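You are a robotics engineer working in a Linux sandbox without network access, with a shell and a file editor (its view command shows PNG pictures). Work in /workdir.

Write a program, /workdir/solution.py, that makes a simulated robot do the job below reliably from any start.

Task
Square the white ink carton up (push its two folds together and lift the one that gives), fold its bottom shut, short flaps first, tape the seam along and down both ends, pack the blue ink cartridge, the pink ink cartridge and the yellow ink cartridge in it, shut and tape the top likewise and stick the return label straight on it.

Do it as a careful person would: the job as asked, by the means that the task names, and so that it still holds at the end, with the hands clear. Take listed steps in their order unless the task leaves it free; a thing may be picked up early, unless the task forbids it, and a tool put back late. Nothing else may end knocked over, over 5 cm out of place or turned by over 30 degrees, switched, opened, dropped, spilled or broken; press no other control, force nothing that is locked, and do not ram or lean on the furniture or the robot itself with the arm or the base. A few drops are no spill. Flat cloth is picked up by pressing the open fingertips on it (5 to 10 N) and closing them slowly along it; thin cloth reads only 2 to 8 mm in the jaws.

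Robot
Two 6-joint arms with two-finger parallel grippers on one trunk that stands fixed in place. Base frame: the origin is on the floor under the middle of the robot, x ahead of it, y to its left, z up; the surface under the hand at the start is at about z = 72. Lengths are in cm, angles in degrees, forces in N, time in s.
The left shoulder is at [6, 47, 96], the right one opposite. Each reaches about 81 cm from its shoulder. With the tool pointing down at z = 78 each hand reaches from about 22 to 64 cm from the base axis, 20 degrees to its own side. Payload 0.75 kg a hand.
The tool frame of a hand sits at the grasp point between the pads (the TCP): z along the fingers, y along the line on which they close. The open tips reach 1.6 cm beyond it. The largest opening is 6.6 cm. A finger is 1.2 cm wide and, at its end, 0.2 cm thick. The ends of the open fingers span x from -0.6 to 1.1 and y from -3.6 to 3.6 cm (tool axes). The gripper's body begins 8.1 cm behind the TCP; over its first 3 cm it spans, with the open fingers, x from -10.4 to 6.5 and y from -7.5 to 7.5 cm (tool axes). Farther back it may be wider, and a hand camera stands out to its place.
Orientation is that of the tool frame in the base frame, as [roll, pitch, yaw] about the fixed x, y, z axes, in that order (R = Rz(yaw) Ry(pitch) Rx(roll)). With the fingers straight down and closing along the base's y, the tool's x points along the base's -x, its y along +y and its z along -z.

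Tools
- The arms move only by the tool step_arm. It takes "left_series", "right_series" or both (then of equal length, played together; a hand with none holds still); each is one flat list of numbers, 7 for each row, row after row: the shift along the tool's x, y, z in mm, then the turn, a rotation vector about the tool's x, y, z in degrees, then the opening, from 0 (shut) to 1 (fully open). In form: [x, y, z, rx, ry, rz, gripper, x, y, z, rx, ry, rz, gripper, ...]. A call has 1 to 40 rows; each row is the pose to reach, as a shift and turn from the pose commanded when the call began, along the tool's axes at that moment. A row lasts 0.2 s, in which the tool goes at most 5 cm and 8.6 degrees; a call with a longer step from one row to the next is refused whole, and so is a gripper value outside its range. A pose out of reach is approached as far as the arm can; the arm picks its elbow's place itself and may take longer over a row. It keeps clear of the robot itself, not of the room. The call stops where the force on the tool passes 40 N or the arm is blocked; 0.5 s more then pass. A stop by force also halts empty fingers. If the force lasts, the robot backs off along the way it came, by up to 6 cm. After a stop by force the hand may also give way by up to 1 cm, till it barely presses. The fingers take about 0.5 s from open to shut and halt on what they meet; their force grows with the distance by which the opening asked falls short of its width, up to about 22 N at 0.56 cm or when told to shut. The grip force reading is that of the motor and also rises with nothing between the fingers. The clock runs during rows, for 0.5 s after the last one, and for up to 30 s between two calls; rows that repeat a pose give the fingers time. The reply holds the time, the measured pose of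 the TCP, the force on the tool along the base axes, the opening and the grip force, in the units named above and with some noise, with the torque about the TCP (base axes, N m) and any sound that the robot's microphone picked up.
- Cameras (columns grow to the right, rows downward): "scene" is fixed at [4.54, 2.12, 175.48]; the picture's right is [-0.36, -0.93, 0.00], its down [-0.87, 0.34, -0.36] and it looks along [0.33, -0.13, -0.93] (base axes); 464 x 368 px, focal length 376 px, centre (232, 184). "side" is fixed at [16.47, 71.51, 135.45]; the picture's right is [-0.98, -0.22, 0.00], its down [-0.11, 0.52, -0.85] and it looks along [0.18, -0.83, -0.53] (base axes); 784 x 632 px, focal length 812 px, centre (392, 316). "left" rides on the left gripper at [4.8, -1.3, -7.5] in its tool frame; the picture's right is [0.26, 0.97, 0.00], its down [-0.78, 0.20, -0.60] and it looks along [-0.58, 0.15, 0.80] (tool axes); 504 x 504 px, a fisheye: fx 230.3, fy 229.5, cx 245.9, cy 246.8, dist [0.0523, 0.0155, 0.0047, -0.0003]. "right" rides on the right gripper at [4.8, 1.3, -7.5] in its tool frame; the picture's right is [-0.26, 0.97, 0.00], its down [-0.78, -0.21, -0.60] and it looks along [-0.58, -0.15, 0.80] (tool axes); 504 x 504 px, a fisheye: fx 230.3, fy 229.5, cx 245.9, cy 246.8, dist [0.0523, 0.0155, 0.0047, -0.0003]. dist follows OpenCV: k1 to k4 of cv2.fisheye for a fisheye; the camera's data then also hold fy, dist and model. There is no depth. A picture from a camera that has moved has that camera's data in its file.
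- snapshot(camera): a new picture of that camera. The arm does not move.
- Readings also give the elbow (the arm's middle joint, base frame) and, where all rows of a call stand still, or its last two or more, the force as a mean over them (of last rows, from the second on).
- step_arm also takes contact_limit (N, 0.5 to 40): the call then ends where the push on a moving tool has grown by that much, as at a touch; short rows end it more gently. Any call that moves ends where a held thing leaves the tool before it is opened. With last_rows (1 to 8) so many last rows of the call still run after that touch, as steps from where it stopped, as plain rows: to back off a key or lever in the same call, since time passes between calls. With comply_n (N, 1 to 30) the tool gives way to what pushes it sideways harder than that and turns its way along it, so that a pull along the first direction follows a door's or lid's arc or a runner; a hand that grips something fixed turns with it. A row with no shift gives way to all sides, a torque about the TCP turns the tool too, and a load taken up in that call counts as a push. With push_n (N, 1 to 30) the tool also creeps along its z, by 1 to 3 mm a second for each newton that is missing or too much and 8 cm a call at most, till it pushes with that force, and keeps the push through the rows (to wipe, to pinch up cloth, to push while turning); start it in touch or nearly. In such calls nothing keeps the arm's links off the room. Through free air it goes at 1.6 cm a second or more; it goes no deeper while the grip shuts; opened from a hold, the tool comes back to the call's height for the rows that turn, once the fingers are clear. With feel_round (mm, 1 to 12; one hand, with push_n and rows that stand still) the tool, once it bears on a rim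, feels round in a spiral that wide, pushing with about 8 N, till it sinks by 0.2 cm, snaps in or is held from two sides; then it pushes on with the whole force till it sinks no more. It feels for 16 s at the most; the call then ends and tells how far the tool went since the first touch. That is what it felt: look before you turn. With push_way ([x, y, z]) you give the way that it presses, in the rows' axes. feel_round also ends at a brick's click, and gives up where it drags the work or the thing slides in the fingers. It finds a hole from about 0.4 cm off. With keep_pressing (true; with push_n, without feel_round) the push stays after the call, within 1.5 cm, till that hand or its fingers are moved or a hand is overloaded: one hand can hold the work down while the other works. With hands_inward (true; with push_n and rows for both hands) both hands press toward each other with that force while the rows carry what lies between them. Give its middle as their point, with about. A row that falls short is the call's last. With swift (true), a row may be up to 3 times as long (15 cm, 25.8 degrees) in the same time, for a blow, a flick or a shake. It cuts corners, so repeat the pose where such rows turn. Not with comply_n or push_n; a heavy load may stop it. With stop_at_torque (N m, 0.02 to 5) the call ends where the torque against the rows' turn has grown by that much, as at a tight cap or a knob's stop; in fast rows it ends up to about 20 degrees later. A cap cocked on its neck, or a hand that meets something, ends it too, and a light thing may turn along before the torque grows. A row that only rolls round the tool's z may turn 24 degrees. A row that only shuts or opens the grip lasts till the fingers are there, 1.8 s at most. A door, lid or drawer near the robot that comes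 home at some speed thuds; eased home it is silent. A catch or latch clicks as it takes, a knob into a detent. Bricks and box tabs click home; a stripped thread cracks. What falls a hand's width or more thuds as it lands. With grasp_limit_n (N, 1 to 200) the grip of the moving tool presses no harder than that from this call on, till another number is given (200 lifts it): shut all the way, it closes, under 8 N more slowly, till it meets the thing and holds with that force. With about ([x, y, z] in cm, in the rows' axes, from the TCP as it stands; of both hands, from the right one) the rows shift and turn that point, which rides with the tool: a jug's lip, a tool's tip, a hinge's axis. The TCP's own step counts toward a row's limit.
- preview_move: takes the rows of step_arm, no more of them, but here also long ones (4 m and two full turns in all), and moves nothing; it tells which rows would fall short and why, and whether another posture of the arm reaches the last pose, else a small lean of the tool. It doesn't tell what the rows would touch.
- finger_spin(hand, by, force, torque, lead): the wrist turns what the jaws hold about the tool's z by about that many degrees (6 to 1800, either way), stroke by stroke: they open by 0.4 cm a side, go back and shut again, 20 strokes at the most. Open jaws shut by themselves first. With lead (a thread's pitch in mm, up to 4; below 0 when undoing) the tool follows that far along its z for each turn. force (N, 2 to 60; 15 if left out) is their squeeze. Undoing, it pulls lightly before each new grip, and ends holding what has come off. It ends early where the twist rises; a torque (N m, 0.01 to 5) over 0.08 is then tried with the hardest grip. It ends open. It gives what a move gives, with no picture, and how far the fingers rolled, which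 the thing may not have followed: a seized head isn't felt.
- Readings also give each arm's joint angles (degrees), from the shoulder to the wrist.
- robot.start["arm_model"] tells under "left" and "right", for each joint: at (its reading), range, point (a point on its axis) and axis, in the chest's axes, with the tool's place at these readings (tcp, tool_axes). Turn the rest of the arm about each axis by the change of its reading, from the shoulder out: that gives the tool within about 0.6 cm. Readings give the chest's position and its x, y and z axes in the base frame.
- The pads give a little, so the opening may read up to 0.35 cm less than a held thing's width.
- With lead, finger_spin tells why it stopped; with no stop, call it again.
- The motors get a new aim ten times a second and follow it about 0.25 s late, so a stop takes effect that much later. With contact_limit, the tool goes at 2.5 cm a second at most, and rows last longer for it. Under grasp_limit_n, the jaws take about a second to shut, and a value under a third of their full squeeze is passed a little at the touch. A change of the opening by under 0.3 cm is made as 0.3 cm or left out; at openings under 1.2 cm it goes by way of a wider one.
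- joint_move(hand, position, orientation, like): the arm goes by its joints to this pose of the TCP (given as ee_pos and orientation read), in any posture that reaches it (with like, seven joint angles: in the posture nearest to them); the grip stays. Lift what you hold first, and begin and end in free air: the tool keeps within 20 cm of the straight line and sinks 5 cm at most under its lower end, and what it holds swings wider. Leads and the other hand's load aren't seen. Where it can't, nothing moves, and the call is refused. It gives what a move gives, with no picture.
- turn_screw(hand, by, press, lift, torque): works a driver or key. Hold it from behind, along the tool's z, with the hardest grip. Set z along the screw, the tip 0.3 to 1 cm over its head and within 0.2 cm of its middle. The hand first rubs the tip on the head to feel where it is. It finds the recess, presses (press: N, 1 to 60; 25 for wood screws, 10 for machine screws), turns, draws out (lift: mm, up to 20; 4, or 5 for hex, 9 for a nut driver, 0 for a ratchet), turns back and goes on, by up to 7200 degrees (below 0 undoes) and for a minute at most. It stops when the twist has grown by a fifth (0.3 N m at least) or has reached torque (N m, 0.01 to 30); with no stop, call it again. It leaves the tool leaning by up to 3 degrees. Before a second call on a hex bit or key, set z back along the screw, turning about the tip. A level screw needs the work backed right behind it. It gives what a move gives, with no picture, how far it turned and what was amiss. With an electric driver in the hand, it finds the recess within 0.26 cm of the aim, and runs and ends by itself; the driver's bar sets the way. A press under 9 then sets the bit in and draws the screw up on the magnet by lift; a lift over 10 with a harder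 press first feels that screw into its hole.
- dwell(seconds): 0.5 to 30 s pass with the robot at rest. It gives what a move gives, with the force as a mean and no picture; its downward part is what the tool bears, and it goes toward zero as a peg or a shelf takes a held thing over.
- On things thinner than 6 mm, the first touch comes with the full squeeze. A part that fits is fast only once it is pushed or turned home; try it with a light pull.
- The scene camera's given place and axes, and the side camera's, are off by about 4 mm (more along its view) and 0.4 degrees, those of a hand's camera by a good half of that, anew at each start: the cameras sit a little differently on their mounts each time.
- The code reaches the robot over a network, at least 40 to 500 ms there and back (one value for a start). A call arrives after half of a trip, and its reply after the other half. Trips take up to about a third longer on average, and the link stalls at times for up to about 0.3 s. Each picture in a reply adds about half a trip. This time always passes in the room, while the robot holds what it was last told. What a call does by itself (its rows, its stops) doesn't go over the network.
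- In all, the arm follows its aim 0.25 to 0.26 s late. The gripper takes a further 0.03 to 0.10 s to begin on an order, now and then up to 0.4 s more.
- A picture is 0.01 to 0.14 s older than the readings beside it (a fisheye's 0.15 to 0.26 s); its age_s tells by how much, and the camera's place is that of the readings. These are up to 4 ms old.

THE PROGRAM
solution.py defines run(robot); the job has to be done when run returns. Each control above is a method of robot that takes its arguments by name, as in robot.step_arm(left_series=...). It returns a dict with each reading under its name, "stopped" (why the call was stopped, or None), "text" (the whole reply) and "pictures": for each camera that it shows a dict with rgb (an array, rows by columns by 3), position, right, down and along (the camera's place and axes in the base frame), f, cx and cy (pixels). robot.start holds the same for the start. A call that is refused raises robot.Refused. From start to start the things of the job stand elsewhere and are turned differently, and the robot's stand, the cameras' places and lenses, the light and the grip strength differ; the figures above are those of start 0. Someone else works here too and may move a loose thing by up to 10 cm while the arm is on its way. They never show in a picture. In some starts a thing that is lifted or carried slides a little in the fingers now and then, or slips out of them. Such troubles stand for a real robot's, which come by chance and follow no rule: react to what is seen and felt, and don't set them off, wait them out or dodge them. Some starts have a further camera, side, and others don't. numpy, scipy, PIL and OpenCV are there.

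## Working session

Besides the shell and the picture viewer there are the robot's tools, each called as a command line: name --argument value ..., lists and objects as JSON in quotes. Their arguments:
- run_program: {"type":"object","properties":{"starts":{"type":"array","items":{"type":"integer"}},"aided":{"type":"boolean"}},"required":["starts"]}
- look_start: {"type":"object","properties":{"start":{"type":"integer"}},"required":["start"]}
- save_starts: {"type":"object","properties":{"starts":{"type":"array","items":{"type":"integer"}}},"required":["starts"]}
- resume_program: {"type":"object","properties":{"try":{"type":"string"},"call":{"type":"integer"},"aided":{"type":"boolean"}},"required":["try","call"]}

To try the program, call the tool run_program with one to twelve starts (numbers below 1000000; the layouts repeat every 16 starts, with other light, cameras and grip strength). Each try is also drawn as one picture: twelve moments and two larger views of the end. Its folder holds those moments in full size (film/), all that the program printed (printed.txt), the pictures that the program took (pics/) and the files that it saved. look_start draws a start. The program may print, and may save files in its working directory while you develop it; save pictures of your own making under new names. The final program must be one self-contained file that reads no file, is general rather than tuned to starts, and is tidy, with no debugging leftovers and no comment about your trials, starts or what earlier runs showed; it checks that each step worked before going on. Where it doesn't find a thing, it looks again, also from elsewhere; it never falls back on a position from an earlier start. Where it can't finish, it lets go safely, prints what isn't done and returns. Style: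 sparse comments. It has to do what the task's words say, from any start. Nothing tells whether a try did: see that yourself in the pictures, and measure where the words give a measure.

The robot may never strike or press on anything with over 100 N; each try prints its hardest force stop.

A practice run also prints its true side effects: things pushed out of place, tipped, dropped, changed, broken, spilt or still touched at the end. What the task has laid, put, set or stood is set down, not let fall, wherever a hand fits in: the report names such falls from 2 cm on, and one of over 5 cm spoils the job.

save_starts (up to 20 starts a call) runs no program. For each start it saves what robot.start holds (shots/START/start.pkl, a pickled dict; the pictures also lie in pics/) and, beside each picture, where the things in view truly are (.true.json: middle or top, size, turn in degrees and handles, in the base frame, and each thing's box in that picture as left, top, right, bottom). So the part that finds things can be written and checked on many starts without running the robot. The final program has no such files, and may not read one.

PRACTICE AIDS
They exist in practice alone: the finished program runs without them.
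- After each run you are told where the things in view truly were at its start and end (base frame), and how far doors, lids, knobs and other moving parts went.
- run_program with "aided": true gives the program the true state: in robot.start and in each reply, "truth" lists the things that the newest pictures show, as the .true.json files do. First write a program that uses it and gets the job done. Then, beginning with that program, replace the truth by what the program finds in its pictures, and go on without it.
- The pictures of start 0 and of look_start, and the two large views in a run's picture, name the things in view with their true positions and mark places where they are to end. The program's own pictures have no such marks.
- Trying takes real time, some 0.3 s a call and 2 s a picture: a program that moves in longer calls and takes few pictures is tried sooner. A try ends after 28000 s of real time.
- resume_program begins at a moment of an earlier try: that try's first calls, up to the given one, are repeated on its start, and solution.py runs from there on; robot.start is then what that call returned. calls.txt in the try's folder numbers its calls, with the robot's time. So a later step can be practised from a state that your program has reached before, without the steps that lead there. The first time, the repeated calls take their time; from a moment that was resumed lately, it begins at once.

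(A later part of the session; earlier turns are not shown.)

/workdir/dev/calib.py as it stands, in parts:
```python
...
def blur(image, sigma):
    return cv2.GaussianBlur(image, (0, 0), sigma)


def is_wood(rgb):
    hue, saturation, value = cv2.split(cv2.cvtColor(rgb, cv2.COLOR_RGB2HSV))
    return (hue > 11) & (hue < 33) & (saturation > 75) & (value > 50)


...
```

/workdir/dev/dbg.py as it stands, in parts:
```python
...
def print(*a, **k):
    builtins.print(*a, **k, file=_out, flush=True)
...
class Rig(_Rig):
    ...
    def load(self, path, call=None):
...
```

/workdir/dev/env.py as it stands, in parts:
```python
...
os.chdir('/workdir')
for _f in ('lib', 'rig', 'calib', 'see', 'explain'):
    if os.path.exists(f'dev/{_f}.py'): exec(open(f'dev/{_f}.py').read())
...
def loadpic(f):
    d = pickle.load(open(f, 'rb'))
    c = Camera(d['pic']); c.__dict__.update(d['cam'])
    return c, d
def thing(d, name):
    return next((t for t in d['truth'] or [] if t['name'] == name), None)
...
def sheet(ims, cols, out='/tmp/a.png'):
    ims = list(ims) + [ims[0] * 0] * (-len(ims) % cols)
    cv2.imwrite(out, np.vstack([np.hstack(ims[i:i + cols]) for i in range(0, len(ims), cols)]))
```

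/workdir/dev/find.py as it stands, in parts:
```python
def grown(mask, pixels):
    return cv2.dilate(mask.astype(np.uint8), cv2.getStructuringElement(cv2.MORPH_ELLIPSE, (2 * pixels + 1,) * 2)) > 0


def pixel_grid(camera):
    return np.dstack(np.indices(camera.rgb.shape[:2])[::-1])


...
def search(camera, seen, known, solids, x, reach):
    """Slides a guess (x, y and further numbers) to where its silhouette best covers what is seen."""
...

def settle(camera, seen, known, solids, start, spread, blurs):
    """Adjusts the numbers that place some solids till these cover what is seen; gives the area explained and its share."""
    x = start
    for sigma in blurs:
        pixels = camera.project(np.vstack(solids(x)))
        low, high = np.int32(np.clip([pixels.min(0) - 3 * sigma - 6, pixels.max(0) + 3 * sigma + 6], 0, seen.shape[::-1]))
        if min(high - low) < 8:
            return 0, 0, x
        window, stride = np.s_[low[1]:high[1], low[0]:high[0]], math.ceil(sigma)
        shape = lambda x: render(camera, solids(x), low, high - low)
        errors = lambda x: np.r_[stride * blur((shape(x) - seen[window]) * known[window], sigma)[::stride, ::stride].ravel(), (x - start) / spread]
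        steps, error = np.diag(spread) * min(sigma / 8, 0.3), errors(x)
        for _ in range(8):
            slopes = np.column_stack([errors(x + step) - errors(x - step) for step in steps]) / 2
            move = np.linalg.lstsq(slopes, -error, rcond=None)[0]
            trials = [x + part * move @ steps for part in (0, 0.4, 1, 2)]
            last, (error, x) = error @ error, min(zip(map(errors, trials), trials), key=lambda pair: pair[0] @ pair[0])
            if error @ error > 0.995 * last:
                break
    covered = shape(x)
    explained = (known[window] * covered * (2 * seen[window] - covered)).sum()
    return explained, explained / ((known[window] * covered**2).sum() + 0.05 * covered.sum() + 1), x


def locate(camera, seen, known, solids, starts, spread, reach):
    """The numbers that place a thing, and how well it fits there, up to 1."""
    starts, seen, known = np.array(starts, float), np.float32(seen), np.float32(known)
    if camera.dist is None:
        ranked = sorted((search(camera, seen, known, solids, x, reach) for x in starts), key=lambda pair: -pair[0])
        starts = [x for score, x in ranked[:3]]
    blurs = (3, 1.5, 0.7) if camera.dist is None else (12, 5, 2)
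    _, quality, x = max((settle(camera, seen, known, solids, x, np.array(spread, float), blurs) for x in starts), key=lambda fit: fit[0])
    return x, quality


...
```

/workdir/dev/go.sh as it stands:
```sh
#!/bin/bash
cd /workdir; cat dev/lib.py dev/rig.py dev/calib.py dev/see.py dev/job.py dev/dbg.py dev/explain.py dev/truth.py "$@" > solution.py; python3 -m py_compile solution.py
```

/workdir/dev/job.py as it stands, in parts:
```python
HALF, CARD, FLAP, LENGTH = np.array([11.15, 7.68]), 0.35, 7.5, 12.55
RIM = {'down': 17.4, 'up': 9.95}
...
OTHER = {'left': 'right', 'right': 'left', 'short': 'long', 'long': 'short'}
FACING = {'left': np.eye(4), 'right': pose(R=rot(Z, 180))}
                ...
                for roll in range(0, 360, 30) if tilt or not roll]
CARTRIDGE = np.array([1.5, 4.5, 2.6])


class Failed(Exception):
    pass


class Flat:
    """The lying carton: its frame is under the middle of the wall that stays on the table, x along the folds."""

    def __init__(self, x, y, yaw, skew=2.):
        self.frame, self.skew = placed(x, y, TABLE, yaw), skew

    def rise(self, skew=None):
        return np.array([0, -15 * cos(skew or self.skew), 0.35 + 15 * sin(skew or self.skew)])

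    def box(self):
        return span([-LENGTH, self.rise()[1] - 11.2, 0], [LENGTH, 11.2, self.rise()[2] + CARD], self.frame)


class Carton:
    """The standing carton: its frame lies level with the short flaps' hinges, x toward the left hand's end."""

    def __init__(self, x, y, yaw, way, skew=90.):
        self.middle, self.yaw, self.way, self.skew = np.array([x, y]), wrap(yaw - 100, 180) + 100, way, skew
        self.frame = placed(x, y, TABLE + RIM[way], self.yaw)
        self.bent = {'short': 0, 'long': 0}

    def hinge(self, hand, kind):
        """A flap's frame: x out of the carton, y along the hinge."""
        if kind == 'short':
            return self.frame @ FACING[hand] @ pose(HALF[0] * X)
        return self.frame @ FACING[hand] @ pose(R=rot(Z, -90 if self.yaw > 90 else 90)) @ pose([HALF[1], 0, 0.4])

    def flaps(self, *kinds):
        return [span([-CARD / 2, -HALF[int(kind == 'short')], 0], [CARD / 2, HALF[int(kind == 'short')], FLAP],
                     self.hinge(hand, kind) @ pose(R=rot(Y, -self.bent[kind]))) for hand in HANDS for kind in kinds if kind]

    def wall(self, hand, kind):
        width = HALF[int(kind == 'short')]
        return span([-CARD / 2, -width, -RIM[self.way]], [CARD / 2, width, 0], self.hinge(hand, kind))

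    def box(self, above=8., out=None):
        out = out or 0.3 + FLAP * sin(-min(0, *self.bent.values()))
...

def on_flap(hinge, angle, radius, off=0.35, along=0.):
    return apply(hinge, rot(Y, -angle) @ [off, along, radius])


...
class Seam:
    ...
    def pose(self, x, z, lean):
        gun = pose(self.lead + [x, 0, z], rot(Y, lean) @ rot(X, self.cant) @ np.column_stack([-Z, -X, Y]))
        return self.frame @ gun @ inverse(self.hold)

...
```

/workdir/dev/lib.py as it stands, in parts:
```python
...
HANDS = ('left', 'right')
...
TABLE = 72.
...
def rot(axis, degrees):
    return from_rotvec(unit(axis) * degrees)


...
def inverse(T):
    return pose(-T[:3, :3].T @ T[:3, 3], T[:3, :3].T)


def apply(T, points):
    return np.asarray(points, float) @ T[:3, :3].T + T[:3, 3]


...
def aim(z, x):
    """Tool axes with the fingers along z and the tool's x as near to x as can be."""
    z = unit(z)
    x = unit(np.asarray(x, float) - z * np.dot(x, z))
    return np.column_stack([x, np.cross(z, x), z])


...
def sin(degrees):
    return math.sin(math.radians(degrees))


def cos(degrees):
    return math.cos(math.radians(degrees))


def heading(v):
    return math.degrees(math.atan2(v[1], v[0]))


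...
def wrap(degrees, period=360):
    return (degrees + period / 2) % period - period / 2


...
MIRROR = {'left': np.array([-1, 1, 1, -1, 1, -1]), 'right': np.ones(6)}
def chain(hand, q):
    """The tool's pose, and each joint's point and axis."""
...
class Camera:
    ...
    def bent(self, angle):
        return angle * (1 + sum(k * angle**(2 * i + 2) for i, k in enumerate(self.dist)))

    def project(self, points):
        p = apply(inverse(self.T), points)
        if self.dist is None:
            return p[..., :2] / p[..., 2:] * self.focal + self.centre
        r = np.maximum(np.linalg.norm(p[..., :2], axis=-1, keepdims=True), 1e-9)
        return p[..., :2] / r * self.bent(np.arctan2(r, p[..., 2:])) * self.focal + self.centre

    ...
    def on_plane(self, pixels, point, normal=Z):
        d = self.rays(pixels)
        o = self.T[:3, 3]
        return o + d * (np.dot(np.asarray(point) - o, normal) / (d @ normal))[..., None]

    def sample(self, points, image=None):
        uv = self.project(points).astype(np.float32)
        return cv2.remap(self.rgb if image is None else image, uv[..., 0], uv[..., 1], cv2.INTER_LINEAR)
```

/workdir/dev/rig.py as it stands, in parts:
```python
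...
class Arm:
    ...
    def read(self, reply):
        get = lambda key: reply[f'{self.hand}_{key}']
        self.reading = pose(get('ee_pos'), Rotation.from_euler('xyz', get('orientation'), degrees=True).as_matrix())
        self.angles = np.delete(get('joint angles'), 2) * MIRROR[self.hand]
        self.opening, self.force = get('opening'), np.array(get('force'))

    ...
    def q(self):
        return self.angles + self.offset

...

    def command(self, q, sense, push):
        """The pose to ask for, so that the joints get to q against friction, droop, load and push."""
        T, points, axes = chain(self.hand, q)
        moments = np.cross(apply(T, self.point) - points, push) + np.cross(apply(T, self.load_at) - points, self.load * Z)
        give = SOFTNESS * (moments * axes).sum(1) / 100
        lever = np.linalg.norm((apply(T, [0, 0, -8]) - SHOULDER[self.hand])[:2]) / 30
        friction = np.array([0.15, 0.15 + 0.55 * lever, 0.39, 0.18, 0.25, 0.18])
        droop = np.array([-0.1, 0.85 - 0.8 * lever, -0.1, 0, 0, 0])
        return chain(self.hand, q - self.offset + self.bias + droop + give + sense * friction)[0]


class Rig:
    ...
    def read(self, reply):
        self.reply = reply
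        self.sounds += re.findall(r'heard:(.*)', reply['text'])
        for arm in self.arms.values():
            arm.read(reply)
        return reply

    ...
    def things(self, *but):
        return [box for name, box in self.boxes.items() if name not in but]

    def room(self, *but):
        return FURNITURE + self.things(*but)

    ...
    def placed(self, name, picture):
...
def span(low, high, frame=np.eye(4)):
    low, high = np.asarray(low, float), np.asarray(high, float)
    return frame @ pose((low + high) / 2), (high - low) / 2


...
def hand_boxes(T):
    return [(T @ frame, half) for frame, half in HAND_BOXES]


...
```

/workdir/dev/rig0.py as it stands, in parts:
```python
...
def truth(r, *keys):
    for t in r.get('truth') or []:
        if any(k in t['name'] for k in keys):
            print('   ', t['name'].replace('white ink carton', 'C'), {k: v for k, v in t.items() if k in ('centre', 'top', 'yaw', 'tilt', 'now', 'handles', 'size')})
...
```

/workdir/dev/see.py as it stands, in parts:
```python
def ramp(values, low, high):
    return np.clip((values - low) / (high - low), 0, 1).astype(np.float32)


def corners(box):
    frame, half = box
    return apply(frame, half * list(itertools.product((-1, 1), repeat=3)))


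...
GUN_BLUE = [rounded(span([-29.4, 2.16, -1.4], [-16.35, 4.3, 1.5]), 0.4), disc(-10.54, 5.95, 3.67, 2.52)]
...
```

View /tmp/a.png

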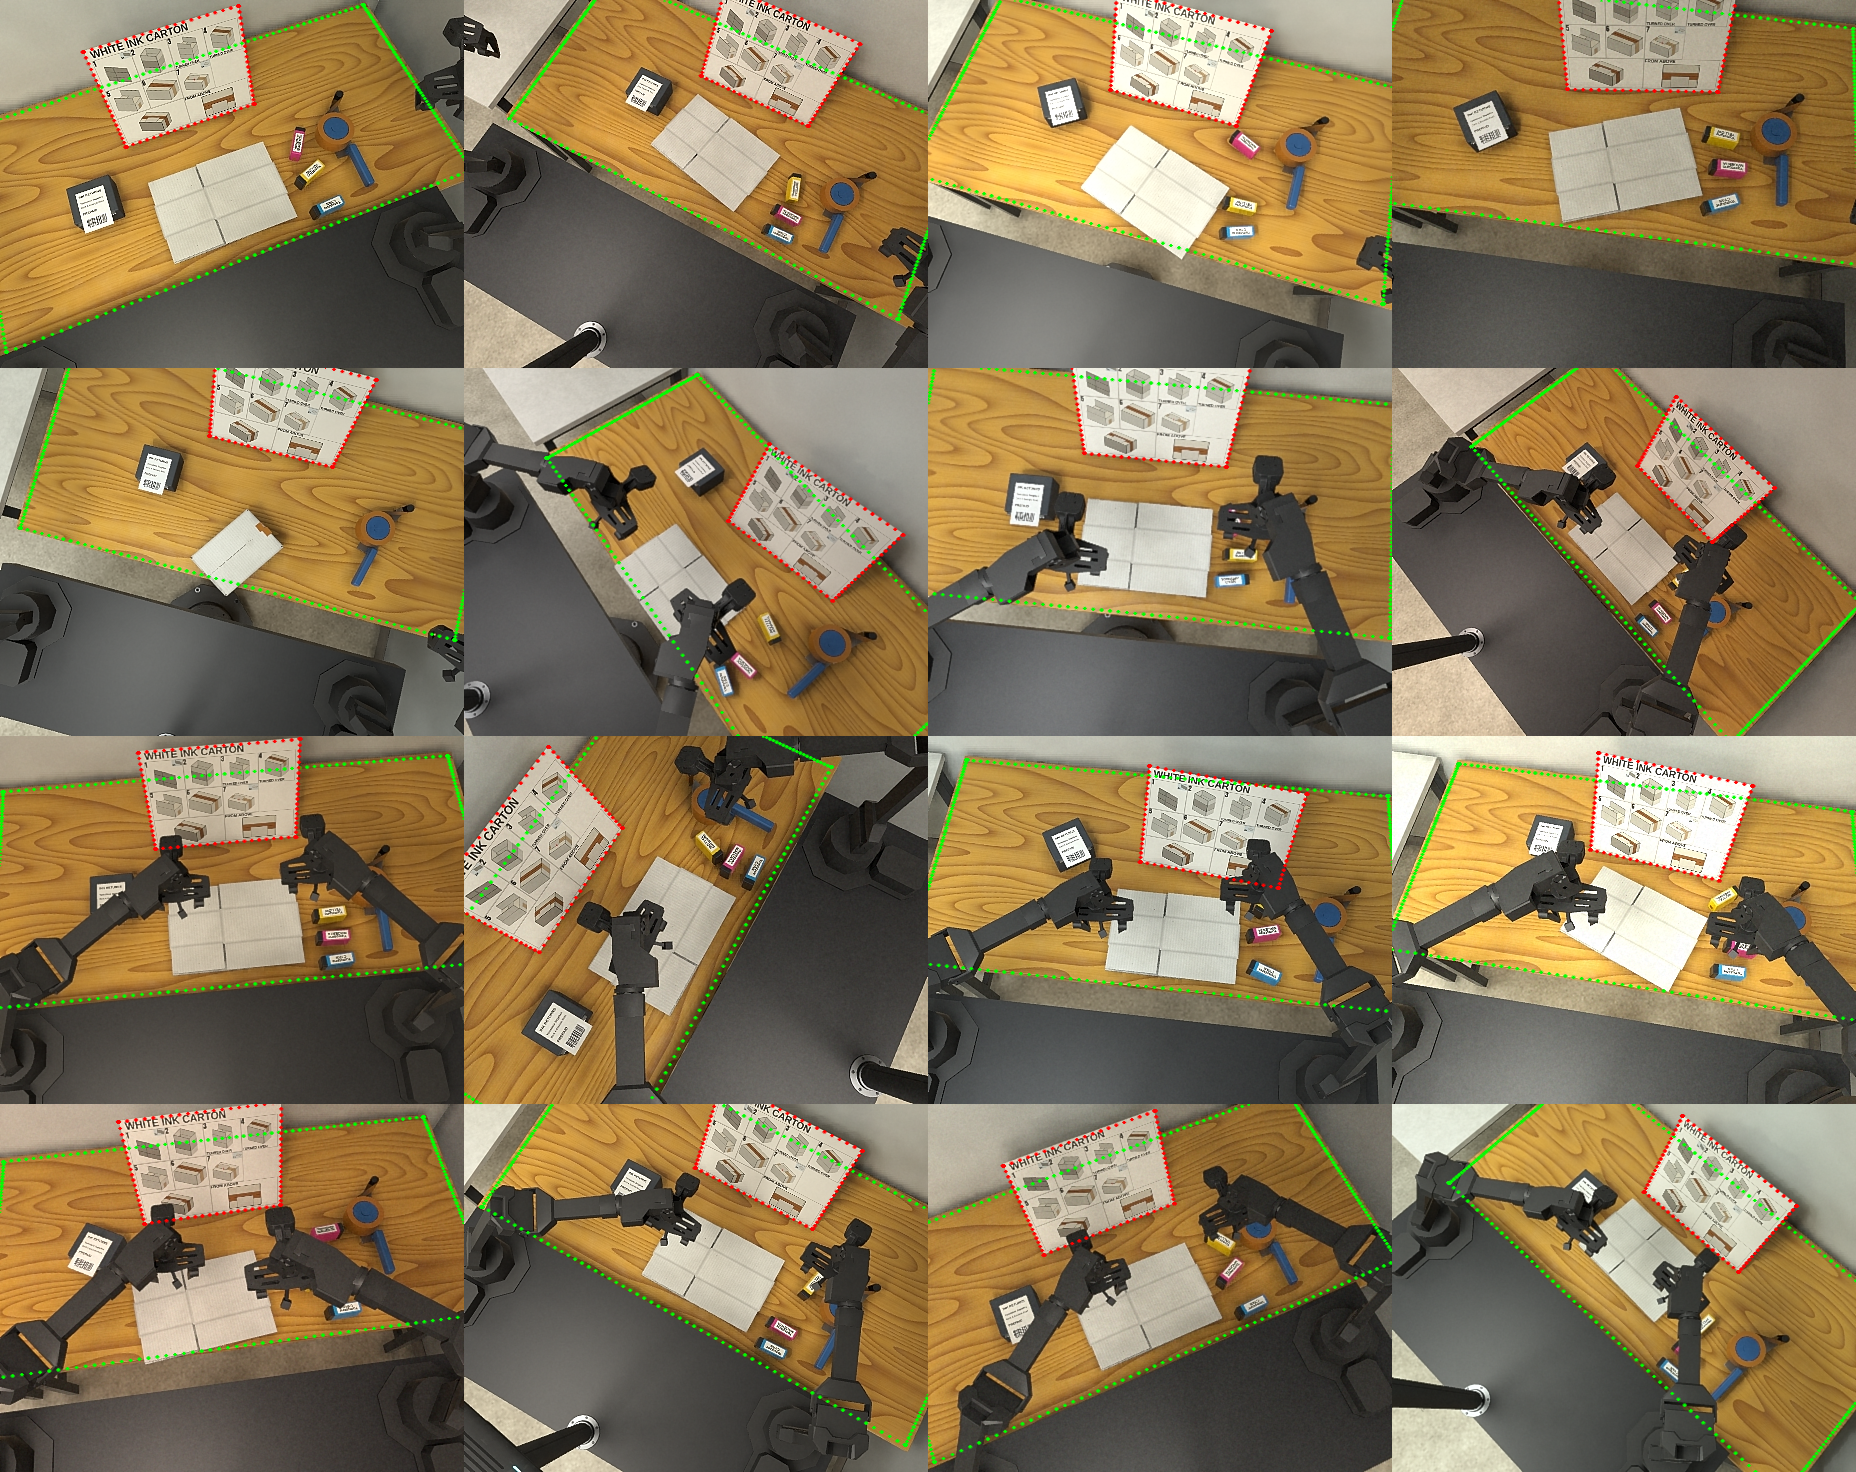

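```bash
cd /workdir; python3 - <<'E'
s=open('dev/find.py').read()
s=s[:s.index('def locate')]
s+='''def from_above(camera):
    """A fisheye's picture as that of a plain camera which looks straight down."""
    plain = Camera({'position': camera.T[:3, 3], 'right': -Y, 'down': -X, 'along': -Z, 'f': 110, 'cx': 220, 'cy': 220, 'rgb': np.zeros((440, 440))})
    places = plain.on_plane(pixel_grid(plain), TABLE * Z)
    plain.rgb = camera.sample(places, blur(camera.rgb, 0.8))
    return plain, plain.rays(pixel_grid(plain)) @ camera.T[:3, 2] > cos(59)


WOOD = np.array([0.77, 0.58, 0.29])


class View:
    """A picture's pixels, sorted by colour; the table's wood tells what white is."""

    def __init__(self, camera):
        self.camera, self.valid = (camera, True) if camera.dist is None else from_above(camera)
        rgb, self.rays = self.camera.rgb, self.camera.rays(pixel_grid(self.camera))
        white = np.median(camera.rgb[is_wood(camera.rgb)], 0) / WOOD
        r, g, b = cv2.split(blur(np.float32(rgb / np.where(rgb > 250, rgb.clip(1), white)), 0.5))
        hue = lambda r, g, b: np.degrees(np.arctan2(3**0.5 * (g - b), 2 * r - g - b))
        warm = lambda r, g, b: (r - b) / (r + b + 0.06)
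        self.bright, warmth = np.maximum(r, g).clip(b), warm(r, g, b) / warm(*WOOD)
        strong = ramp((self.bright - np.minimum(r, g).clip(None, b)) / (self.bright + 0.1), 0.2, 0.4)
        near = lambda angle, width: strong * ramp(width - np.abs(wrap(hue(r, g, b) - angle)), -4, 4)
        burnt = (rgb[..., 0] > 240) & (warmth < 1.1)
        self.tints = {'blue': near(205, 40), 'pink': near(335, 27), 'yellow': near(hue(*WOOD) + 29, 21) * ~burnt}
        self.pale = 1 - ramp(warmth, 0.2, 0.8)
        self.tape = near(hue(*WOOD) - 17, 11)

    def past(self, boxes, margin=0.):
        """The pixels that look past some boxes."""
        clear = np.ones(self.pale.shape, bool)
        for frame, half in boxes:
            origin, rays = apply(inverse(frame), self.camera.T[:3, 3]), self.rays @ frame[:3, :3] + 1e-9
            a, b = (-half - margin - origin) / rays, (half + margin - origin) / rays
            clear &= np.minimum(a, b).max(-1).clip(0) >= np.maximum(a, b).min(-1)
        return clear

    def free(self, rig, boxes):
        """The pixels in which the table, or a thing on it, is hidden neither by some boxes nor by an arm."""
        arms = [box for arm in rig.arms.values() for box in arm.boxes()]
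        hidden = grown(~self.past(arms, 1.5) & (self.pale > 0.4) & (self.bright < 0.6), 2)
        return self.valid & ~self.past([rig.table]) & self.past(boxes, 0.5) & ~hidden

    def locate(self, seen, known, solids, starts, spread, reach):
        """The numbers that place a thing, and how well it fits there, up to 1."""
        evidence = self.camera, np.float32(seen), np.float32(known), solids
        ranked = sorted((search(*evidence, x, reach) for x in np.array(starts, float)), key=lambda pair: -pair[0])
        _, quality, x = max((settle(*evidence, x, np.array(spread, float)) for _, x in ranked[:3]), key=lambda fit: fit[0])
        return x, quality


def see_table(view):
    bare = ~grown((view.pale > 0.05) | (view.bright < 0.5), 2)
    low, high = np.percentile(view.camera.on_plane(pixel_grid(view.camera)[bare], TABLE * Z), [0.2, 99.8], 0)
    return span(low - 0.01 * Z, high)
'''
s=s.replace("def settle(camera, seen, known, solids, start, spread, blurs):","def settle(camera, seen, known, solids, start, spread):").replace("for sigma in blurs:","for sigma in (3, 1.5, 0.7):")
open('dev/find.py','w').write(s)

r=open('dev/rig.py').read()
r=r.replace('''    def command(self, q, sense, push):''','''    def boxes(self):
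        tool, points, _ = chain(self.hand, self.q)
        links = [span([-4, -4, -3], [4, 4, 33], pose(a, aim(b - a, Y))) for a, b in zip(points[1:3], points[2:4])]
        return hand_boxes(tool) + links

    def command(self, q, sense, push):''')
open('dev/rig.py','w').write(r)

j=open('dev/job.py').read()
a=j.index('class Failed'); b=j.index('def on_flap')
head=j[:a]
j=j[b:]
open('dev/job.py','w').write('\n\n'+j)
open('dev/things.py','w').write(head+'''class Failed(Exception):
    pass


class Again(Exception):
    """A step is to be begun anew."""


class Thing:
    """Something that stands or lies on the table, placed by x, y, yaw and perhaps further numbers."""
    height, spread, least, yaws, hiders = TABLE, [3, 3, 8], 0.5, range(0, 360, 15), ('leaflet', 'label', 'carton')

    def __init__(self, x, y, yaw):
        self.numbers, self.frame = np.array([x, y, yaw]), placed(x, y, self.height, yaw)

    def at(self, numbers):
        return type(self)(*numbers)

    def box(self):
        return self.frame @ self.body[0], self.body[1]

    def solids(self):
        return [corners(self.box())]

    def cover(self):
        return [self.box()]

    def seen(self, view):
        return view.pale

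    def guesses(self):
        return [self.numbers]

    def found(self, rig, view, wide=False):
        """The thing as a view shows it, near this place or anywhere; None if it doesn't."""
        known = view.free(rig, [box for name in self.hiders if name != self.name and name in rig.things for box in rig.things[name].cover()])
        starts = [[*x[:2], yaw, *x[3:]] for x in self.guesses() for yaw in (self.yaws if wide else x[2:3])]
        x, quality = view.locate(self.seen(view), known, lambda x: self.at(x).solids(), starts, self.spread, 45 if wide else 4)
        rig.fitted = quality  #D
        return self.at(x) if quality > self.least else None


class Leaflet(Thing):
    name, yaws, hiders = 'leaflet', range(-30, 31, 15), ()
    body = span([0, -21.1, 0], [0.3, 21.1, 29.7], pose(R=rot(Y, 30)))


class Label(Thing):
    """The label on its feeder, x from its free end into the feeder."""
    name, height, yaws, hiders = 'label', 79.5, range(-60, 61, 15), ('leaflet', 'carton')
    body = span([-5.7, -6, -7.5], [8.6, 6, 0])

    def solids(self):
        return [corners(span([*-LABEL, 0], [*LABEL, 0], self.frame))]

    def seen(self, view):
        white = view.pale * ramp(view.bright, 0.55, 0.85)
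        return cv2.morphologyEx(white, cv2.MORPH_CLOSE, cv2.getStructuringElement(cv2.MORPH_ELLIPSE, (7, 7)))


class Gun(Thing):
    """The lying tape gun; its frame is in the roller, x away from the handle."""
    name, height, hiders = 'gun', 74.9, ('leaflet', 'carton')
    body = span([-29.5, -1.2, -2.9], [1.2, 11.3, 2.9])

    def solids(self):
        return [apply(self.frame, part) for part in GUN_BLUE]

    def seen(self, view):
        return view.tints['blue']


class Cartridge(Thing):
    height, yaws, body = TABLE + CARTRIDGE[2], range(0, 180, 20), span(-CARTRIDGE, CARTRIDGE)

    def __init__(self, colour, *numbers):
        super().__init__(*numbers)
        self.colour, self.name = colour, colour + ' cartridge'

    def at(self, numbers):
        return Cartridge(self.colour, *numbers)

    def seen(self, view):
        own = view.tints[self.colour]
        reach = round(1.8 * view.camera.focal[0] / (view.camera.T[2, 3] - self.height))
        return np.maximum(own, view.pale * (1 + own - sum(view.tints.values())) * grown(blur(own, 1) > 0.4, reach))


class Flat(Thing):
    """The lying carton: its frame is under the middle of the wall that stays on the table, x along the folds."""
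    name, spread, yaws, hiders = 'carton', [3, 3, 8, 12], range(-45, 46, 9), ('leaflet', 'label', 'gun', *CARTRIDGES)

    def __init__(self, x, y, yaw, skew=2.):
        super().__init__(x, y, yaw)
        self.numbers, self.skew = np.array([x, y, yaw, skew]), abs(skew)

    def rise(self, skew=None):
        return np.array([0, -15 * cos(skew or self.skew), 0.35 + 15 * sin(skew or self.skew)])

    def box(self):
        return span([-LENGTH, self.rise()[1] - 11.2, 0], [LENGTH, 11.2, self.rise()[2] + CARD], self.frame)

    def solids(self):
        wall = corners(span([-LENGTH, -11.1, 0], [LENGTH, 11.1, CARD]))
        return [apply(self.frame, np.vstack([wall, wall + self.rise()]))]

    def guesses(self):
        return [[*self.numbers[:3], skew] for skew in {2, self.skew}]


class Carton(Thing):
    """The standing carton: its frame lies level with the short flaps' hinges, x toward the left hand's end."""
    name, spread, least, yaws, hiders = 'carton', [3, 3, 8, 10, 15, 15, 15, 15], 0.3, range(10, 190, 15), Flat.hiders

    def __init__(self, way, x, y, yaw, skew=90., *angles):
        self.way, self.middle, self.yaw, self.skew = way, np.array([x, y]), wrap(yaw - 100, 180) + 100, skew
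        self.frame = placed(x, y, TABLE + RIM[way], self.yaw)
        self.bent = dict(zip(itertools.product(HANDS, KINDS), angles or [0] * 4))

    @property
    def numbers(self):
        return np.array([*self.middle, self.yaw, self.skew, *self.bent.values()])

    def at(self, numbers):
        return Carton(self.way, *numbers, *self.numbers[len(numbers):])

    def hinge(self, hand, kind):
        """A flap's frame: x out of the carton, y along the hinge."""
        if kind == 'short':
            return self.frame @ FACING[hand] @ placed(HALF[0], 0, 0, self.skew - 90)
        side = -1 if self.yaw > 90 else 1
        return self.frame @ FACING[hand] @ placed(side * HALF[1] * cos(self.skew), side * HALF[1] * sin(self.skew), 0.4, side * 90)

    def flaps(self, *kinds):
        return [span([-CARD / 2, -WIDTH[kind], 0], [CARD / 2, WIDTH[kind], FLAP], self.hinge(hand, kind) @ pose(R=rot(Y, -angle)))
                for (hand, kind), angle in self.bent.items() if kind in kinds]

    def cover(self):
        walls = [span([-CARD / 2, -WIDTH[kind], -RIM[self.way]], [CARD / 2, WIDTH[kind], 0], self.hinge(hand, kind)) for hand, kind in self.bent]
        return walls + self.flaps(*KINDS)

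    def solids(self):
        parts = [corners(box) for box in self.cover()]
        return parts + [np.vstack(parts[:4])] * (self.way == 'up')

    def box(self, above=8., out=None):
        out = out or 0.3 + FLAP * sin(-min(0, *self.bent.values()))
        half = HALF * [1, sin(self.skew)] + [HALF[1] * abs(cos(self.skew)) + out, out]
        return span([*-half, -RIM[self.way]], [*half, above], self.frame)

    def beyond(self, hand, kind):
        """The other hand's half of the room."""
        return span([-40, -40, -20], [-WIDTH[OTHER[kind]] - 0.7, 40, 40], self.hinge(hand, kind))

    def guesses(self):
        return [self.numbers + [0, 0, turn, skew - turn, 0, 0, 0, 0] for turn in (0, -10, 10) for skew in (0, -12, 12)]
''')
t=open('dev/things.py').read()
t=t.replace("CARTRIDGE = np.array([1.5, 4.5, 2.6])","""KINDS, WIDTH = ('short', 'long'), {'short': HALF[1], 'long': HALF[0]}
CARTRIDGE, LABEL = np.array([1.5, 4.5, 2.6]), np.array([5.7, 3.8])
COLOURS = ('blue', 'pink', 'yellow')
CARTRIDGES = [colour + ' cartridge' for colour in COLOURS]""")
open('dev/things.py','w').write(t)
E
sed -i "s/('lib', 'rig', 'calib', 'see', 'explain')/('lib', 'rig', 'calib', 'see', 'find', 'things', 'explain')/" dev/env.py
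cat >> dev/env.py <<'E'
class Fake:
    def __init__(s, q):
        s.arms = {h: Arm(h) for h in HANDS}
        for h, a in s.arms.items(): a.angles = np.array(q[h]); a.aim = a.angles
        s.things = {}
def shot(n):
    st = pickle.load(open(f'shots/{n}/start.pkl', 'rb'))
    T = {}
    for f in glob.glob(f'shots/{n}/pics/000_*.true.json'):
        for t in json.load(open(f))['things']: T[t['name']] = t
    return Camera(st['pictures']['scene']), dict(truth=list(T.values()), q={h: np.delete(st[h + '_joint angles'], 2) * MIRROR[h] for h in HANDS})
def outlines(im, cam, solids, col=(0, 0, 255), s=1):
    for p in solids: cv2.polylines(im, [cv2.convexHull(np.int32(((cam.project(p) + .5) * s - .5) * 8))], True, col, 1, cv2.LINE_AA, 3)
E
cat > dev/truth.py <<'E'

def true_numbers(truth, thing):
    T = {t['name']: t for t in truth or []}
    c = {n.replace('white ink carton', '').strip(): t for n, t in T.items() if 'carton' in n}
    if isinstance(thing, Cartridge):
        t = T.get(thing.colour + ' ink cartridge')
        return t and [*t['centre'][:2], thing.numbers[2] + wrap(t['yaw'] - thing.numbers[2], 180)]
    if isinstance(thing, Gun):
        t = T.get('blue tape gun')
        return t and [*(placed(*t['centre'], t['yaw']) @ pose([14.15, -5.05, 0]))[:2, 3], thing.numbers[2] + wrap(t['yaw'] - thing.numbers[2])]
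    if isinstance(thing, Label):
        t = T.get('return label')
        return t and [*t['centre'][:2], wrap(t['yaw'] + 90)]
    if isinstance(thing, Flat) and 'left wall' in c:
        th, yaw = c['left wall']['now'], heading(-np.array(c['left wall']['axis']))
        return [*(np.array(c['left wall']['centre']) - rot(Z, yaw) @ [0, 11 - 7.5 * cos(th), 0])[:2], yaw, th]
    if isinstance(thing, Carton) and '' in c:
        t = c['']
        th = next((c[k]['now'] for k in ('left wall', 'right wall') if k in c), None) or (180 - c['back wall']['now'] if 'back wall' in c else 90)
        sign = 1 if thing.way == 'down' else -1
        mid = np.array([*t['centre'][:2], 0]) - 7.68 * rot(Z, t['yaw'] + 180) @ [cos(th), sign * sin(th), 0]
        x = [*mid[:2], thing.yaw + wrap(t['yaw'] - thing.yaw, 180), th if sign > 0 else 180 - th]
        for key in thing.bent:
            flaps = [f for n, f in c.items() if ('bottom' if sign > 0 else 'top') + ' flap' in n and np.linalg.norm(np.array(f['pivot']) - thing.hinge(*key)[:3, 3]) < 4]
            x.append(flaps[0]['now'] if flaps else math.nan)
        return x
def compare(truth, thing):
    x = true_numbers(truth, thing)
    f = lambda v: ','.join('%.1f' % a if k < 4 else '%.0f' % a for k, a in enumerate(v))
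    return '%s %s' % (thing.name[:6], f(thing.numbers)) + (' err ' + f(thing.numbers - x) if x else '')
E
cat > /tmp/t.py <<'E'
exec(open('/workdir/dev/env.py').read())
exec(open('dev/truth.py').read())
data=[]
for s in (0,3,9,15):
    c,d=loadpic(f'runs/069_start{s}/room028_scene.pkl'); d['truth']=shot(s)[1]['truth']; data.append((s,c,d))
data+=[(s,*shot(s)) for s in (1,2,4,5,6,7,8,10,11,12,13,14)]
ims=[]
for s,c,d in data:
    t=time.time()
    rig=Fake(d['q']); v=View(c); rig.table=see_table(v)
    im=cv2.resize(c.rgb[...,::-1],None,fx=1,fy=1)
    line=''
    for th in [Leaflet(95,0,0),Flat(45,0,0),Label(55,30,0),Gun(65,-45,0),*[Cartridge(k,45,-30,0) for k in COLOURS]]:
        f=th.found(rig,v,True)
        if f:
            rig.things[f.name]=f; outlines(im,c,f.solids())
            x=true_numbers(d['truth'],f)
            line+=' %s %.2f %s'%(f.name[:3],rig.fitted,','.join('%.1f'%a for a in f.numbers-x) if x else '')
        else: line+=' %s NONE %.2f'%(th.name[:3],rig.fitted)
    print(s,line,'%.1fs'%(time.time()-t))
    ims.append(im)
sheet(ims,4)
E
python3 /tmp/t.py
```

```text
0  lea 0.87  car 0.95 0.0,-0.0,0.2,-0.1 lab 1.00 0.1,-0.1,-0.5 gun 0.73 0.2,0.3,1.1 blu 0.55 21.5,-13.8,-51.8 pin 0.69 -0.0,-0.0,-1.9 yel NONE 0.37 2.5s
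3  lea 0.86  car 0.95 -0.0,-0.3,-0.1,1.2 lab 1.00 0.2,-0.3,0.3 gun 0.68 -0.2,-0.4,-0.0 blu 0.59 21.3,-13.7,-43.6 pin 0.61 -0.1,-0.6,-0.3 yel NONE 0.43 2.5s
9  lea 0.89  car 0.96 -0.7,0.2,0.0,4.1 lab 1.01 -0.6,0.2,0.1 gun 0.64 -0.4,-0.0,-0.2 blu 0.59 31.1,-12.7,-44.5 pin 0.68 -0.6,-0.1,1.6 yel NONE 0.30 2.5s
15  lea 0.90  car 0.95 0.3,0.1,0.2,0.7 lab 1.00 0.4,0.0,-0.6 gun 0.70 0.5,0.3,0.9 blu 0.55 22.4,-13.7,-59.9 pin 0.58 0.3,-0.3,-0.8 yel 0.62 0.3,-0.2,-0.0 2.4s
1  lea 0.91  car 0.92 0.2,-1.3,-0.5,6.3 lab 1.01 0.1,-1.5,-0.5 gun 0.67  blu 0.64 32.2,-12.0,3.5 pin 0.62 0.3,-0.9,-0.4 yel NONE 0.40 2.5s
2  lea 0.91  car 0.95 -0.6,0.8,-0.2,6.7 lab 0.95 -0.5,0.7,-0.1 gun NONE 0.14 blu NONE 0.43 pin NONE 0.00 yel NONE 0.42 2.6s
4  lea 0.88  car 0.94 -1.0,0.3,-0.1,3.8 lab 0.92 -1.1,0.3,0.3 gun 0.76 -0.3,0.7,2.0 blu 0.89 20.4,-11.7,-5.3 pin 0.55 -0.9,0.2,-0.0 yel NONE 0.41 2.5s
5  lea 0.89  car 0.94 -1.1,0.3,0.1,2.5 lab 0.80 1.2,1.1,-15.0 gun 0.52  blu 0.73 -1.0,-0.2,-3.5 pin 0.63 -0.8,-0.0,0.6 yel 0.53 -0.8,-0.1,1.5 2.5s
6  lea 0.88  car 0.92 -0.1,0.4,0.1,-2.1 lab 0.98 -0.1,0.3,-0.2 gun 0.64 0.3,1.4,1.8 blu NONE 0.35 pin 0.56 -0.1,-0.0,-0.6 yel NONE 0.40 2.6s
7  lea 0.91  car 0.94 0.1,0.4,0.3,-1.6 lab 0.95 0.2,0.1,-0.2 gun NONE 0.00 blu 0.84 -0.3,0.3,-1.5 pin NONE 0.43 yel NONE 0.09 2.6s
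8  lea 0.88  car 0.94 0.3,0.3,-0.6,1.2 lab 0.89 0.6,0.3,2.6 gun NONE 0.00 blu 0.77 0.3,0.1,-1.2 pin NONE 0.47 yel NONE 0.20 2.6s
10  lea 0.88  car 0.94 0.0,0.5,-0.4,1.2 lab 0.95 0.0,0.7,-0.7 gun 0.69  blu 0.82 0.5,-1.0,12.5 pin 0.76 -0.6,1.6,9.2 yel NONE 0.08 2.5s
11  lea 0.90  car 0.94 -0.2,0.1,0.3,1.9 lab 0.97 -0.3,-0.1,0.5 gun NONE 0.00 blu NONE 0.29 pin 0.69 0.2,0.0,-2.1 yel 0.52 -0.1,0.2,-5.6 2.5s
12  lea 0.89  car 0.94 -1.0,0.7,0.4,2.4 lab 0.83 0.0,1.0,-14.9 gun NONE 0.38 blu 0.81 -0.8,0.2,0.3 pin 0.65 -0.8,0.5,0.3 yel 0.63 2.2,-0.2,-0.0 2.5s
13  lea 0.90  car 0.94 1.3,0.6,0.2,3.3 lab 0.95 1.6,0.6,-0.0 gun 0.67 1.8,-1.0,-2.7 blu 0.63 1.2,-0.1,-3.8 pin NONE 0.48 yel 0.70 2.0,0.4,-6.6 2.5s
14  lea 0.91  car 0.94 -0.6,-0.4,-0.6,3.4 lab 0.81 1.7,-0.5,30.0 gun 0.75 -0.9,-0.5,-1.0 blu 0.67 20.5,-13.1,-23.6 pin NONE 0.03 yel NONE 0.00 2.4s
```

```bash
cd /workdir; cat > /tmp/t2.py <<'E'
exec(open('/workdir/dev/env.py').read())
exec(open('dev/truth.py').read())
ims=[]
for s in (0,3,9,15):
    c,d=loadpic(f'runs/069_start{s}/room028_scene.pkl'); T=shot(s)[1]['truth']
    v=View(c)
    for k in COLOURS:
        t=next(t for t in T if t['name']==k+' ink cartridge')
        K=Cartridge(k,*t['centre'][:2],t['yaw'])
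        u,w=c.project(K.frame[:3,3]).round().astype(int)
        S=5
        a=cv2.resize(c.rgb[...,::-1],None,fx=S,fy=S,interpolation=cv2.INTER_NEAREST)
        b=cv2.resize(np.dstack([K.seen(v)*255]*3).clip(0,255).astype(np.uint8),None,fx=S,fy=S,interpolation=cv2.INTER_NEAREST)
        for im in (a,b):
            outlines(im,c,K.solids(),s=S)
            ims.append(im[(w-25)*S:(w+25)*S,(u-25)*S:(u+25)*S])
sheet(ims,6)
E
python3 /tmp/t2.py
```

```text
(no output)
```

View /tmp/a.png

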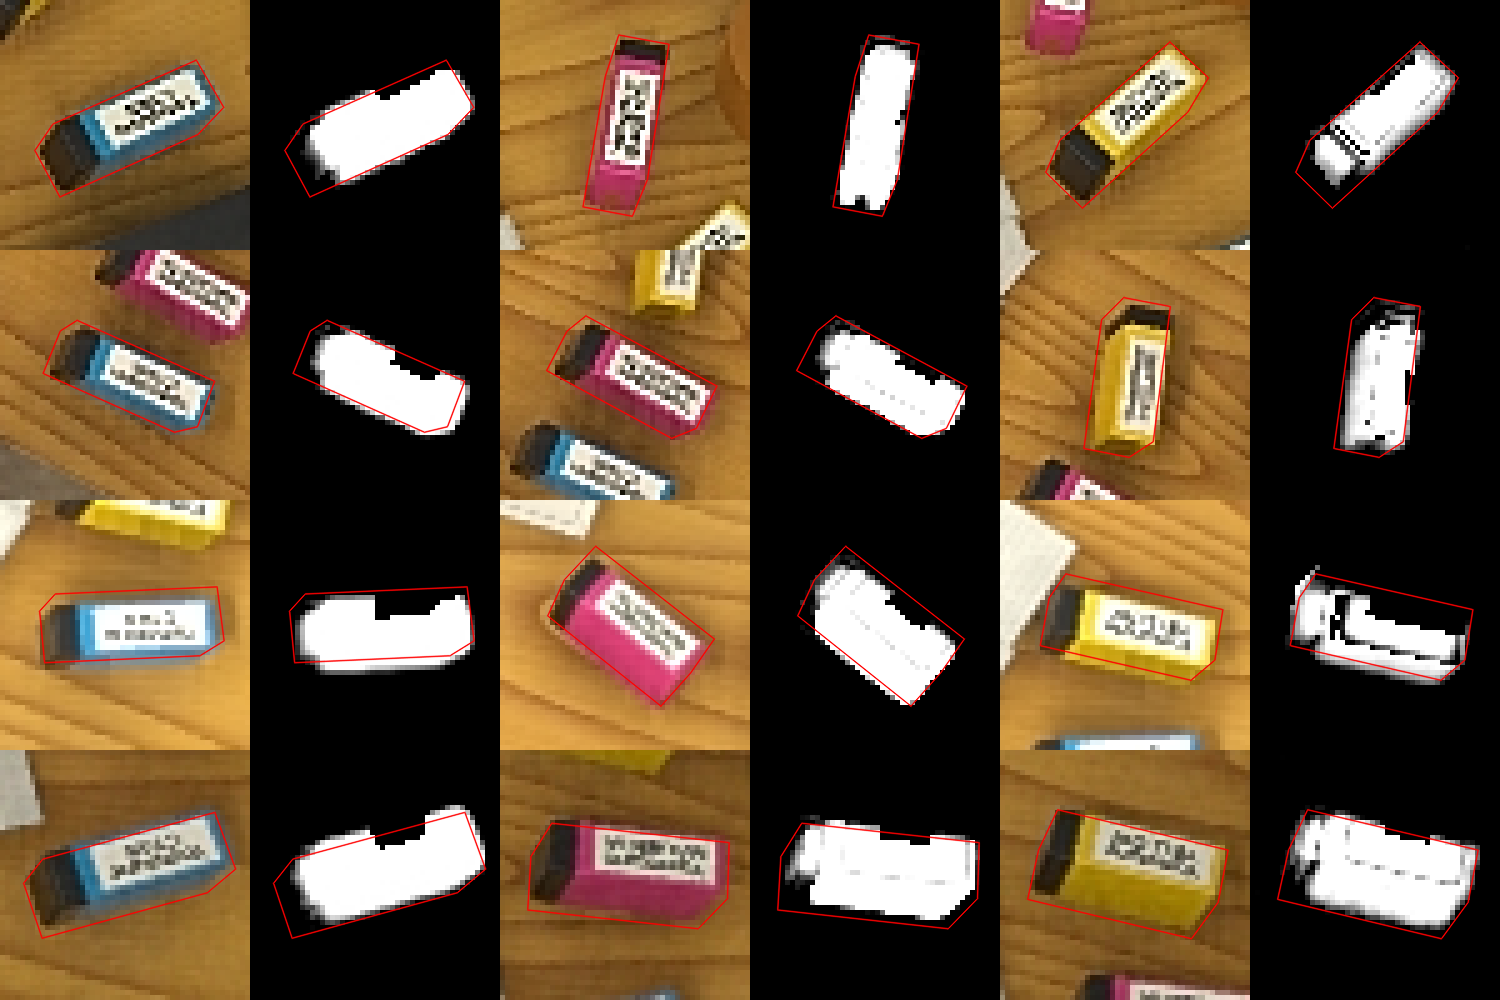

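```bash
cd /workdir; python3 - <<'E'
t=open('dev/things.py').read()
t=t.replace('''        reach = round(1.8 * view.camera.focal[0] / (view.camera.T[2, 3] - self.height))
        return np.maximum(own, view.pale * (1 + own - sum(view.tints.values())) * grown(blur(own, 1) > 0.4, reach))''','''        reach = round(3 * view.camera.focal[0] / (view.camera.T[2, 3] - self.height))
        rest = np.maximum(view.pale, ramp(-view.bright, -0.36, -0.26)) * (1 + own - sum(view.tints.values()))
        return closed(np.maximum(own, rest * grown(blur(own, 1) > 0.4, reach)), 3)''')
t=t.replace('''        white = view.pale * ramp(view.bright, 0.55, 0.85)
        return cv2.morphologyEx(white, cv2.MORPH_CLOSE, cv2.getStructuringElement(cv2.MORPH_ELLIPSE, (7, 7)))''','''        return closed(view.pale * ramp(view.bright, 0.55, 0.85), 7)''')
t=t.replace('''    height, yaws, body = TABLE + CARTRIDGE[2], range(0, 180, 20), span(-CARTRIDGE, CARTRIDGE)
''','''    height, yaws, body = TABLE + CARTRIDGE[2], range(0, 180, 20), span(-CARTRIDGE, CARTRIDGE)
    hiders = ('leaflet', 'label', 'carton', 'gun', *CARTRIDGES)
''')
t=t.replace('''    def seen(self, view):
        return view.tints['blue']''','''    def cover(self):
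        return [span([-29.4, 2, -1.5], [-15, 8, 1.5], self.frame), span([-15.5, 1, -2.6], [-5.5, 11, 2.6], self.frame), span([-6, -1, -2.6], [1, 4, 2.6], self.frame)]

    def seen(self, view):
        return view.tints['blue']''')
open('dev/things.py','w').write(t)
s=open('dev/find.py').read()
s=s.replace('''def pixel_grid''','''def closed(image, size):
    return cv2.morphologyEx(image, cv2.MORPH_CLOSE, cv2.getStructuringElement(cv2.MORPH_ELLIPSE, (size, size)))


def pixel_grid''')
open('dev/find.py','w').write(s)
E
sed -i 's/^data+=/#data+=/' /tmp/t.py; python3 /tmp/t.py
cat > /tmp/t3.py <<'E'
exec(open('/workdir/dev/env.py').read())
exec(open('dev/truth.py').read())
c,d=loadpic('runs/037_start11/s0_scene.pkl')
rig=Fake(d['q']); v=View(c); rig.table=table=see_table(v)
base={}
for th in [Leaflet(95,0,0),Label(55,30,0),Gun(65,-45,0),*[Cartridge(k,45,-30,0) for k in COLOURS]]:
    f=th.found(rig,v,True)
    if f: rig.things[f.name]=f
base=rig.things
ims=[]
rng=np.random.default_rng(0)
for f,way,ang in [('037/pre','down',0),('037/t47','down',0),('037/t135','down',0),('037/t90','down',0),('037/b80','down',0),('037/b95','down',0),('054/s0','down',90),('054/x','down',90),('056/s0','up',0),('056/see','up',0),('058/s0','up',0),('058/02splayed','up',-45),('058/11packed','up',-45),('058/21shut','up',70),('060/see','up',90),('053/look','down',90),('060/03end','up',90),('068/11end','up',90)]:
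    c,d=loadpic('runs/%s_start11/%s_scene.pkl'%tuple(f.split('/')))
    rig=Fake(d['q']); rig.table=table; rig.things=base; v=View(c)
    C=Carton(way,42,-9,143,90,*[ang]*4)
    x=true_numbers(d['truth'],C)
    if x is None: x=C.numbers; print('no truth')
    g=C.at(np.array(x[:4])+rng.normal(size=4)*[1.5,1.5,6,8])
    t=time.time()
    F=g.found(rig,v); q=rig.fitted; t=time.time()-t
    W=g.at([45,0,0,g.skew]).found(rig,v,True)
    print(f,'%.2f'%q,F and compare(d['truth'],F),'%.1fs'%t,'| wide %.2f'%rig.fitted,W and (W.numbers-(F or W).numbers)[:4])
    S=3
    im=cv2.resize(c.rgb[...,::-1],None,fx=S,fy=S)
    if F: outlines(im,c,F.solids(),s=S)
    u,w=c.project([*x[:2],88]).round().astype(int)
    ims.append(im[(w-70)*S:(w+70)*S,(u-70)*S:(u+70)*S])
sheet([cv2.resize(i,(320,320)) for i in ims],6)
E
python3 /tmp/t3.py
```

```text
0  lea 0.87  car 0.95 0.0,-0.0,0.2,-0.1 lab 1.00 0.1,-0.1,-0.5 gun 0.73 0.2,0.3,1.1 blu 0.96 0.0,-0.2,-0.2 pin 0.78 0.1,-0.1,-2.4 yel 0.70 0.1,-0.1,0.0 2.7s
3  lea 0.86  car 0.95 -0.0,-0.3,-0.1,1.2 lab 1.00 0.2,-0.3,0.3 gun 0.68 -0.2,-0.4,-0.0 blu 0.92 -0.0,-0.6,0.1 pin 0.76 -0.1,-0.5,0.3 yel 0.63 0.1,-0.4,-4.4 2.6s
9  lea 0.89  car 0.96 -0.7,0.2,0.0,4.1 lab 1.01 -0.6,0.2,0.1 gun 0.64 -0.4,-0.0,-0.2 blu 0.88 -0.4,-0.3,1.1 pin 0.83 -0.5,0.0,1.3 yel 0.71 -0.5,0.5,-2.0 2.6s
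15  lea 0.90  car 0.95 0.3,0.1,0.2,0.7 lab 1.00 0.4,0.0,-0.6 gun 0.70 0.5,0.3,0.9 blu 0.82 0.6,-0.4,-0.8 pin 0.75 0.4,-0.1,0.5 yel 0.79 0.3,-0.1,-1.5 2.5s
037/pre 0.86 carton 37.9,-2.6,70.0,46.4,2,1,1,1 err 0.2,-0.1,-1.0,-0.7,2,nan,1,0 0.6s | wide 0.43 [ 11.68  15.56 -15.58  17.78]
037/t47 0.85 carton 38.4,-2.2,67.3,51.8,2,1,1,-1 err 0.1,0.3,-0.7,-0.6,2,1,1,-2 0.7s | wide 0.07 None
037/t135 0.77 carton 37.6,-2.6,37.1,135.1,2,1,10,-0 err -0.3,-0.4,1.1,0.1,2,1,10,-1 0.7s | wide 0.09 None
037/t90 0.85 carton 39.3,-2.1,63.2,63.4,3,2,-1,-2 err -0.0,0.3,-0.8,-1.8,3,2,-1,-2 0.5s | wide 0.10 None
037/b80 0.89 carton 37.5,-2.3,51.7,97.1,3,1,-0,0 err 0.1,-0.0,-2.3,2.8,3,1,-0,0 0.5s | wide 0.89 [ 0.01  0.03  0.12 -0.09]
037/b95 0.88 carton 37.7,-2.3,49.4,106.1,3,1,-1,-0 err 0.1,-0.1,-1.6,2.6,3,1,-1,-1 0.5s | wide 0.31 [ 9.79 18.44 -8.73  1.5 ]
054/s0 0.82 carton 39.8,-10.2,145.3,87.0,181,139,35,136 err -0.2,-0.1,-0.7,-0.5,91,49,-57,45 0.6s | wide 0.81 [-0.01  0.04  0.23  2.32]
054/x 0.70 carton 30.4,5.9,102.4,51.3,80,134,181,40 err -0.2,8.1,1.4,-36.2,nan,43,nan,nan 0.6s | wide 0.71 [-1.7  -1.27 46.72 82.95]
056/s0 0.92 carton 40.8,-3.9,53.7,94.6,2,-0,1,2 err 0.4,-0.1,-2.3,2.0,2,-1,0,1 0.5s | wide 0.92 [ 0.01  0.    0.21 -0.3 ]
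056/see 0.93 carton 40.7,-6.1,83.2,91.7,2,4,1,1 err -0.1,-0.2,0.2,-0.9,2,3,0,0 0.6s | wide 0.93 [ 0.02  0.05 -0.02 -0.07]
058/s0 0.93 carton 41.0,-5.7,146.1,90.3,1,4,0,-0 err 0.2,0.2,0.1,-2.3,2,4,-0,-2 0.6s | wide 0.93 [-0.04 -0.27 -0.13  0.54]
058/02splayed 0.92 carton 39.6,-5.6,146.3,89.3,-49,-35,-38,-39 err -0.0,-0.1,0.3,-3.3,-10,-0,0,0 0.5s | wide 0.92 [ 0.   -0.01 -0.   -0.15]
058/11packed 0.79 carton 39.3,-6.2,146.6,88.0,-42,-39,-40,-40 err -0.0,-0.2,1.6,-4.6,-4,-3,-1,-1 0.5s | wide 0.79 [ 0.   -0.01 -0.21  0.52]
058/21shut 0.90 carton 38.4,-5.9,144.7,92.7,70,66,70,70 err -0.2,-0.1,-1.3,0.1,-23,14,-19,19 0.6s | wide 0.90 [-0.05  0.05 -0.   -0.52]
060/see 0.91 carton 37.8,-5.1,145.3,93.4,87,92,91,107 err -0.0,-0.1,0.3,3.4,nan,nan,nan,nan 0.6s | wide 0.91 [ 0.1  -0.06 -0.16 -0.41]
053/look 0.81 carton 39.7,-10.2,145.5,87.0,178,138,29,135 err -0.2,-0.1,-0.5,-0.5,88,48,-63,45 0.6s | wide 0.82 [ 0.07 -0.04 -0.15  0.73]
060/03end 0.91 carton 37.8,-5.1,145.4,93.3,87,92,91,105 err 0.0,-0.1,0.4,3.3,nan,nan,nan,nan 0.6s | wide 0.91 [ 0.08 -0.04 -0.15 -0.13]
068/11end 0.68 carton 33.7,-2.0,145.8,99.1,106,90,106,121 err -0.6,0.4,0.8,9.1,nan,nan,nan,nan 0.6s | wide 0.69 [-0.18  0.2  -0.49  0.48]
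```

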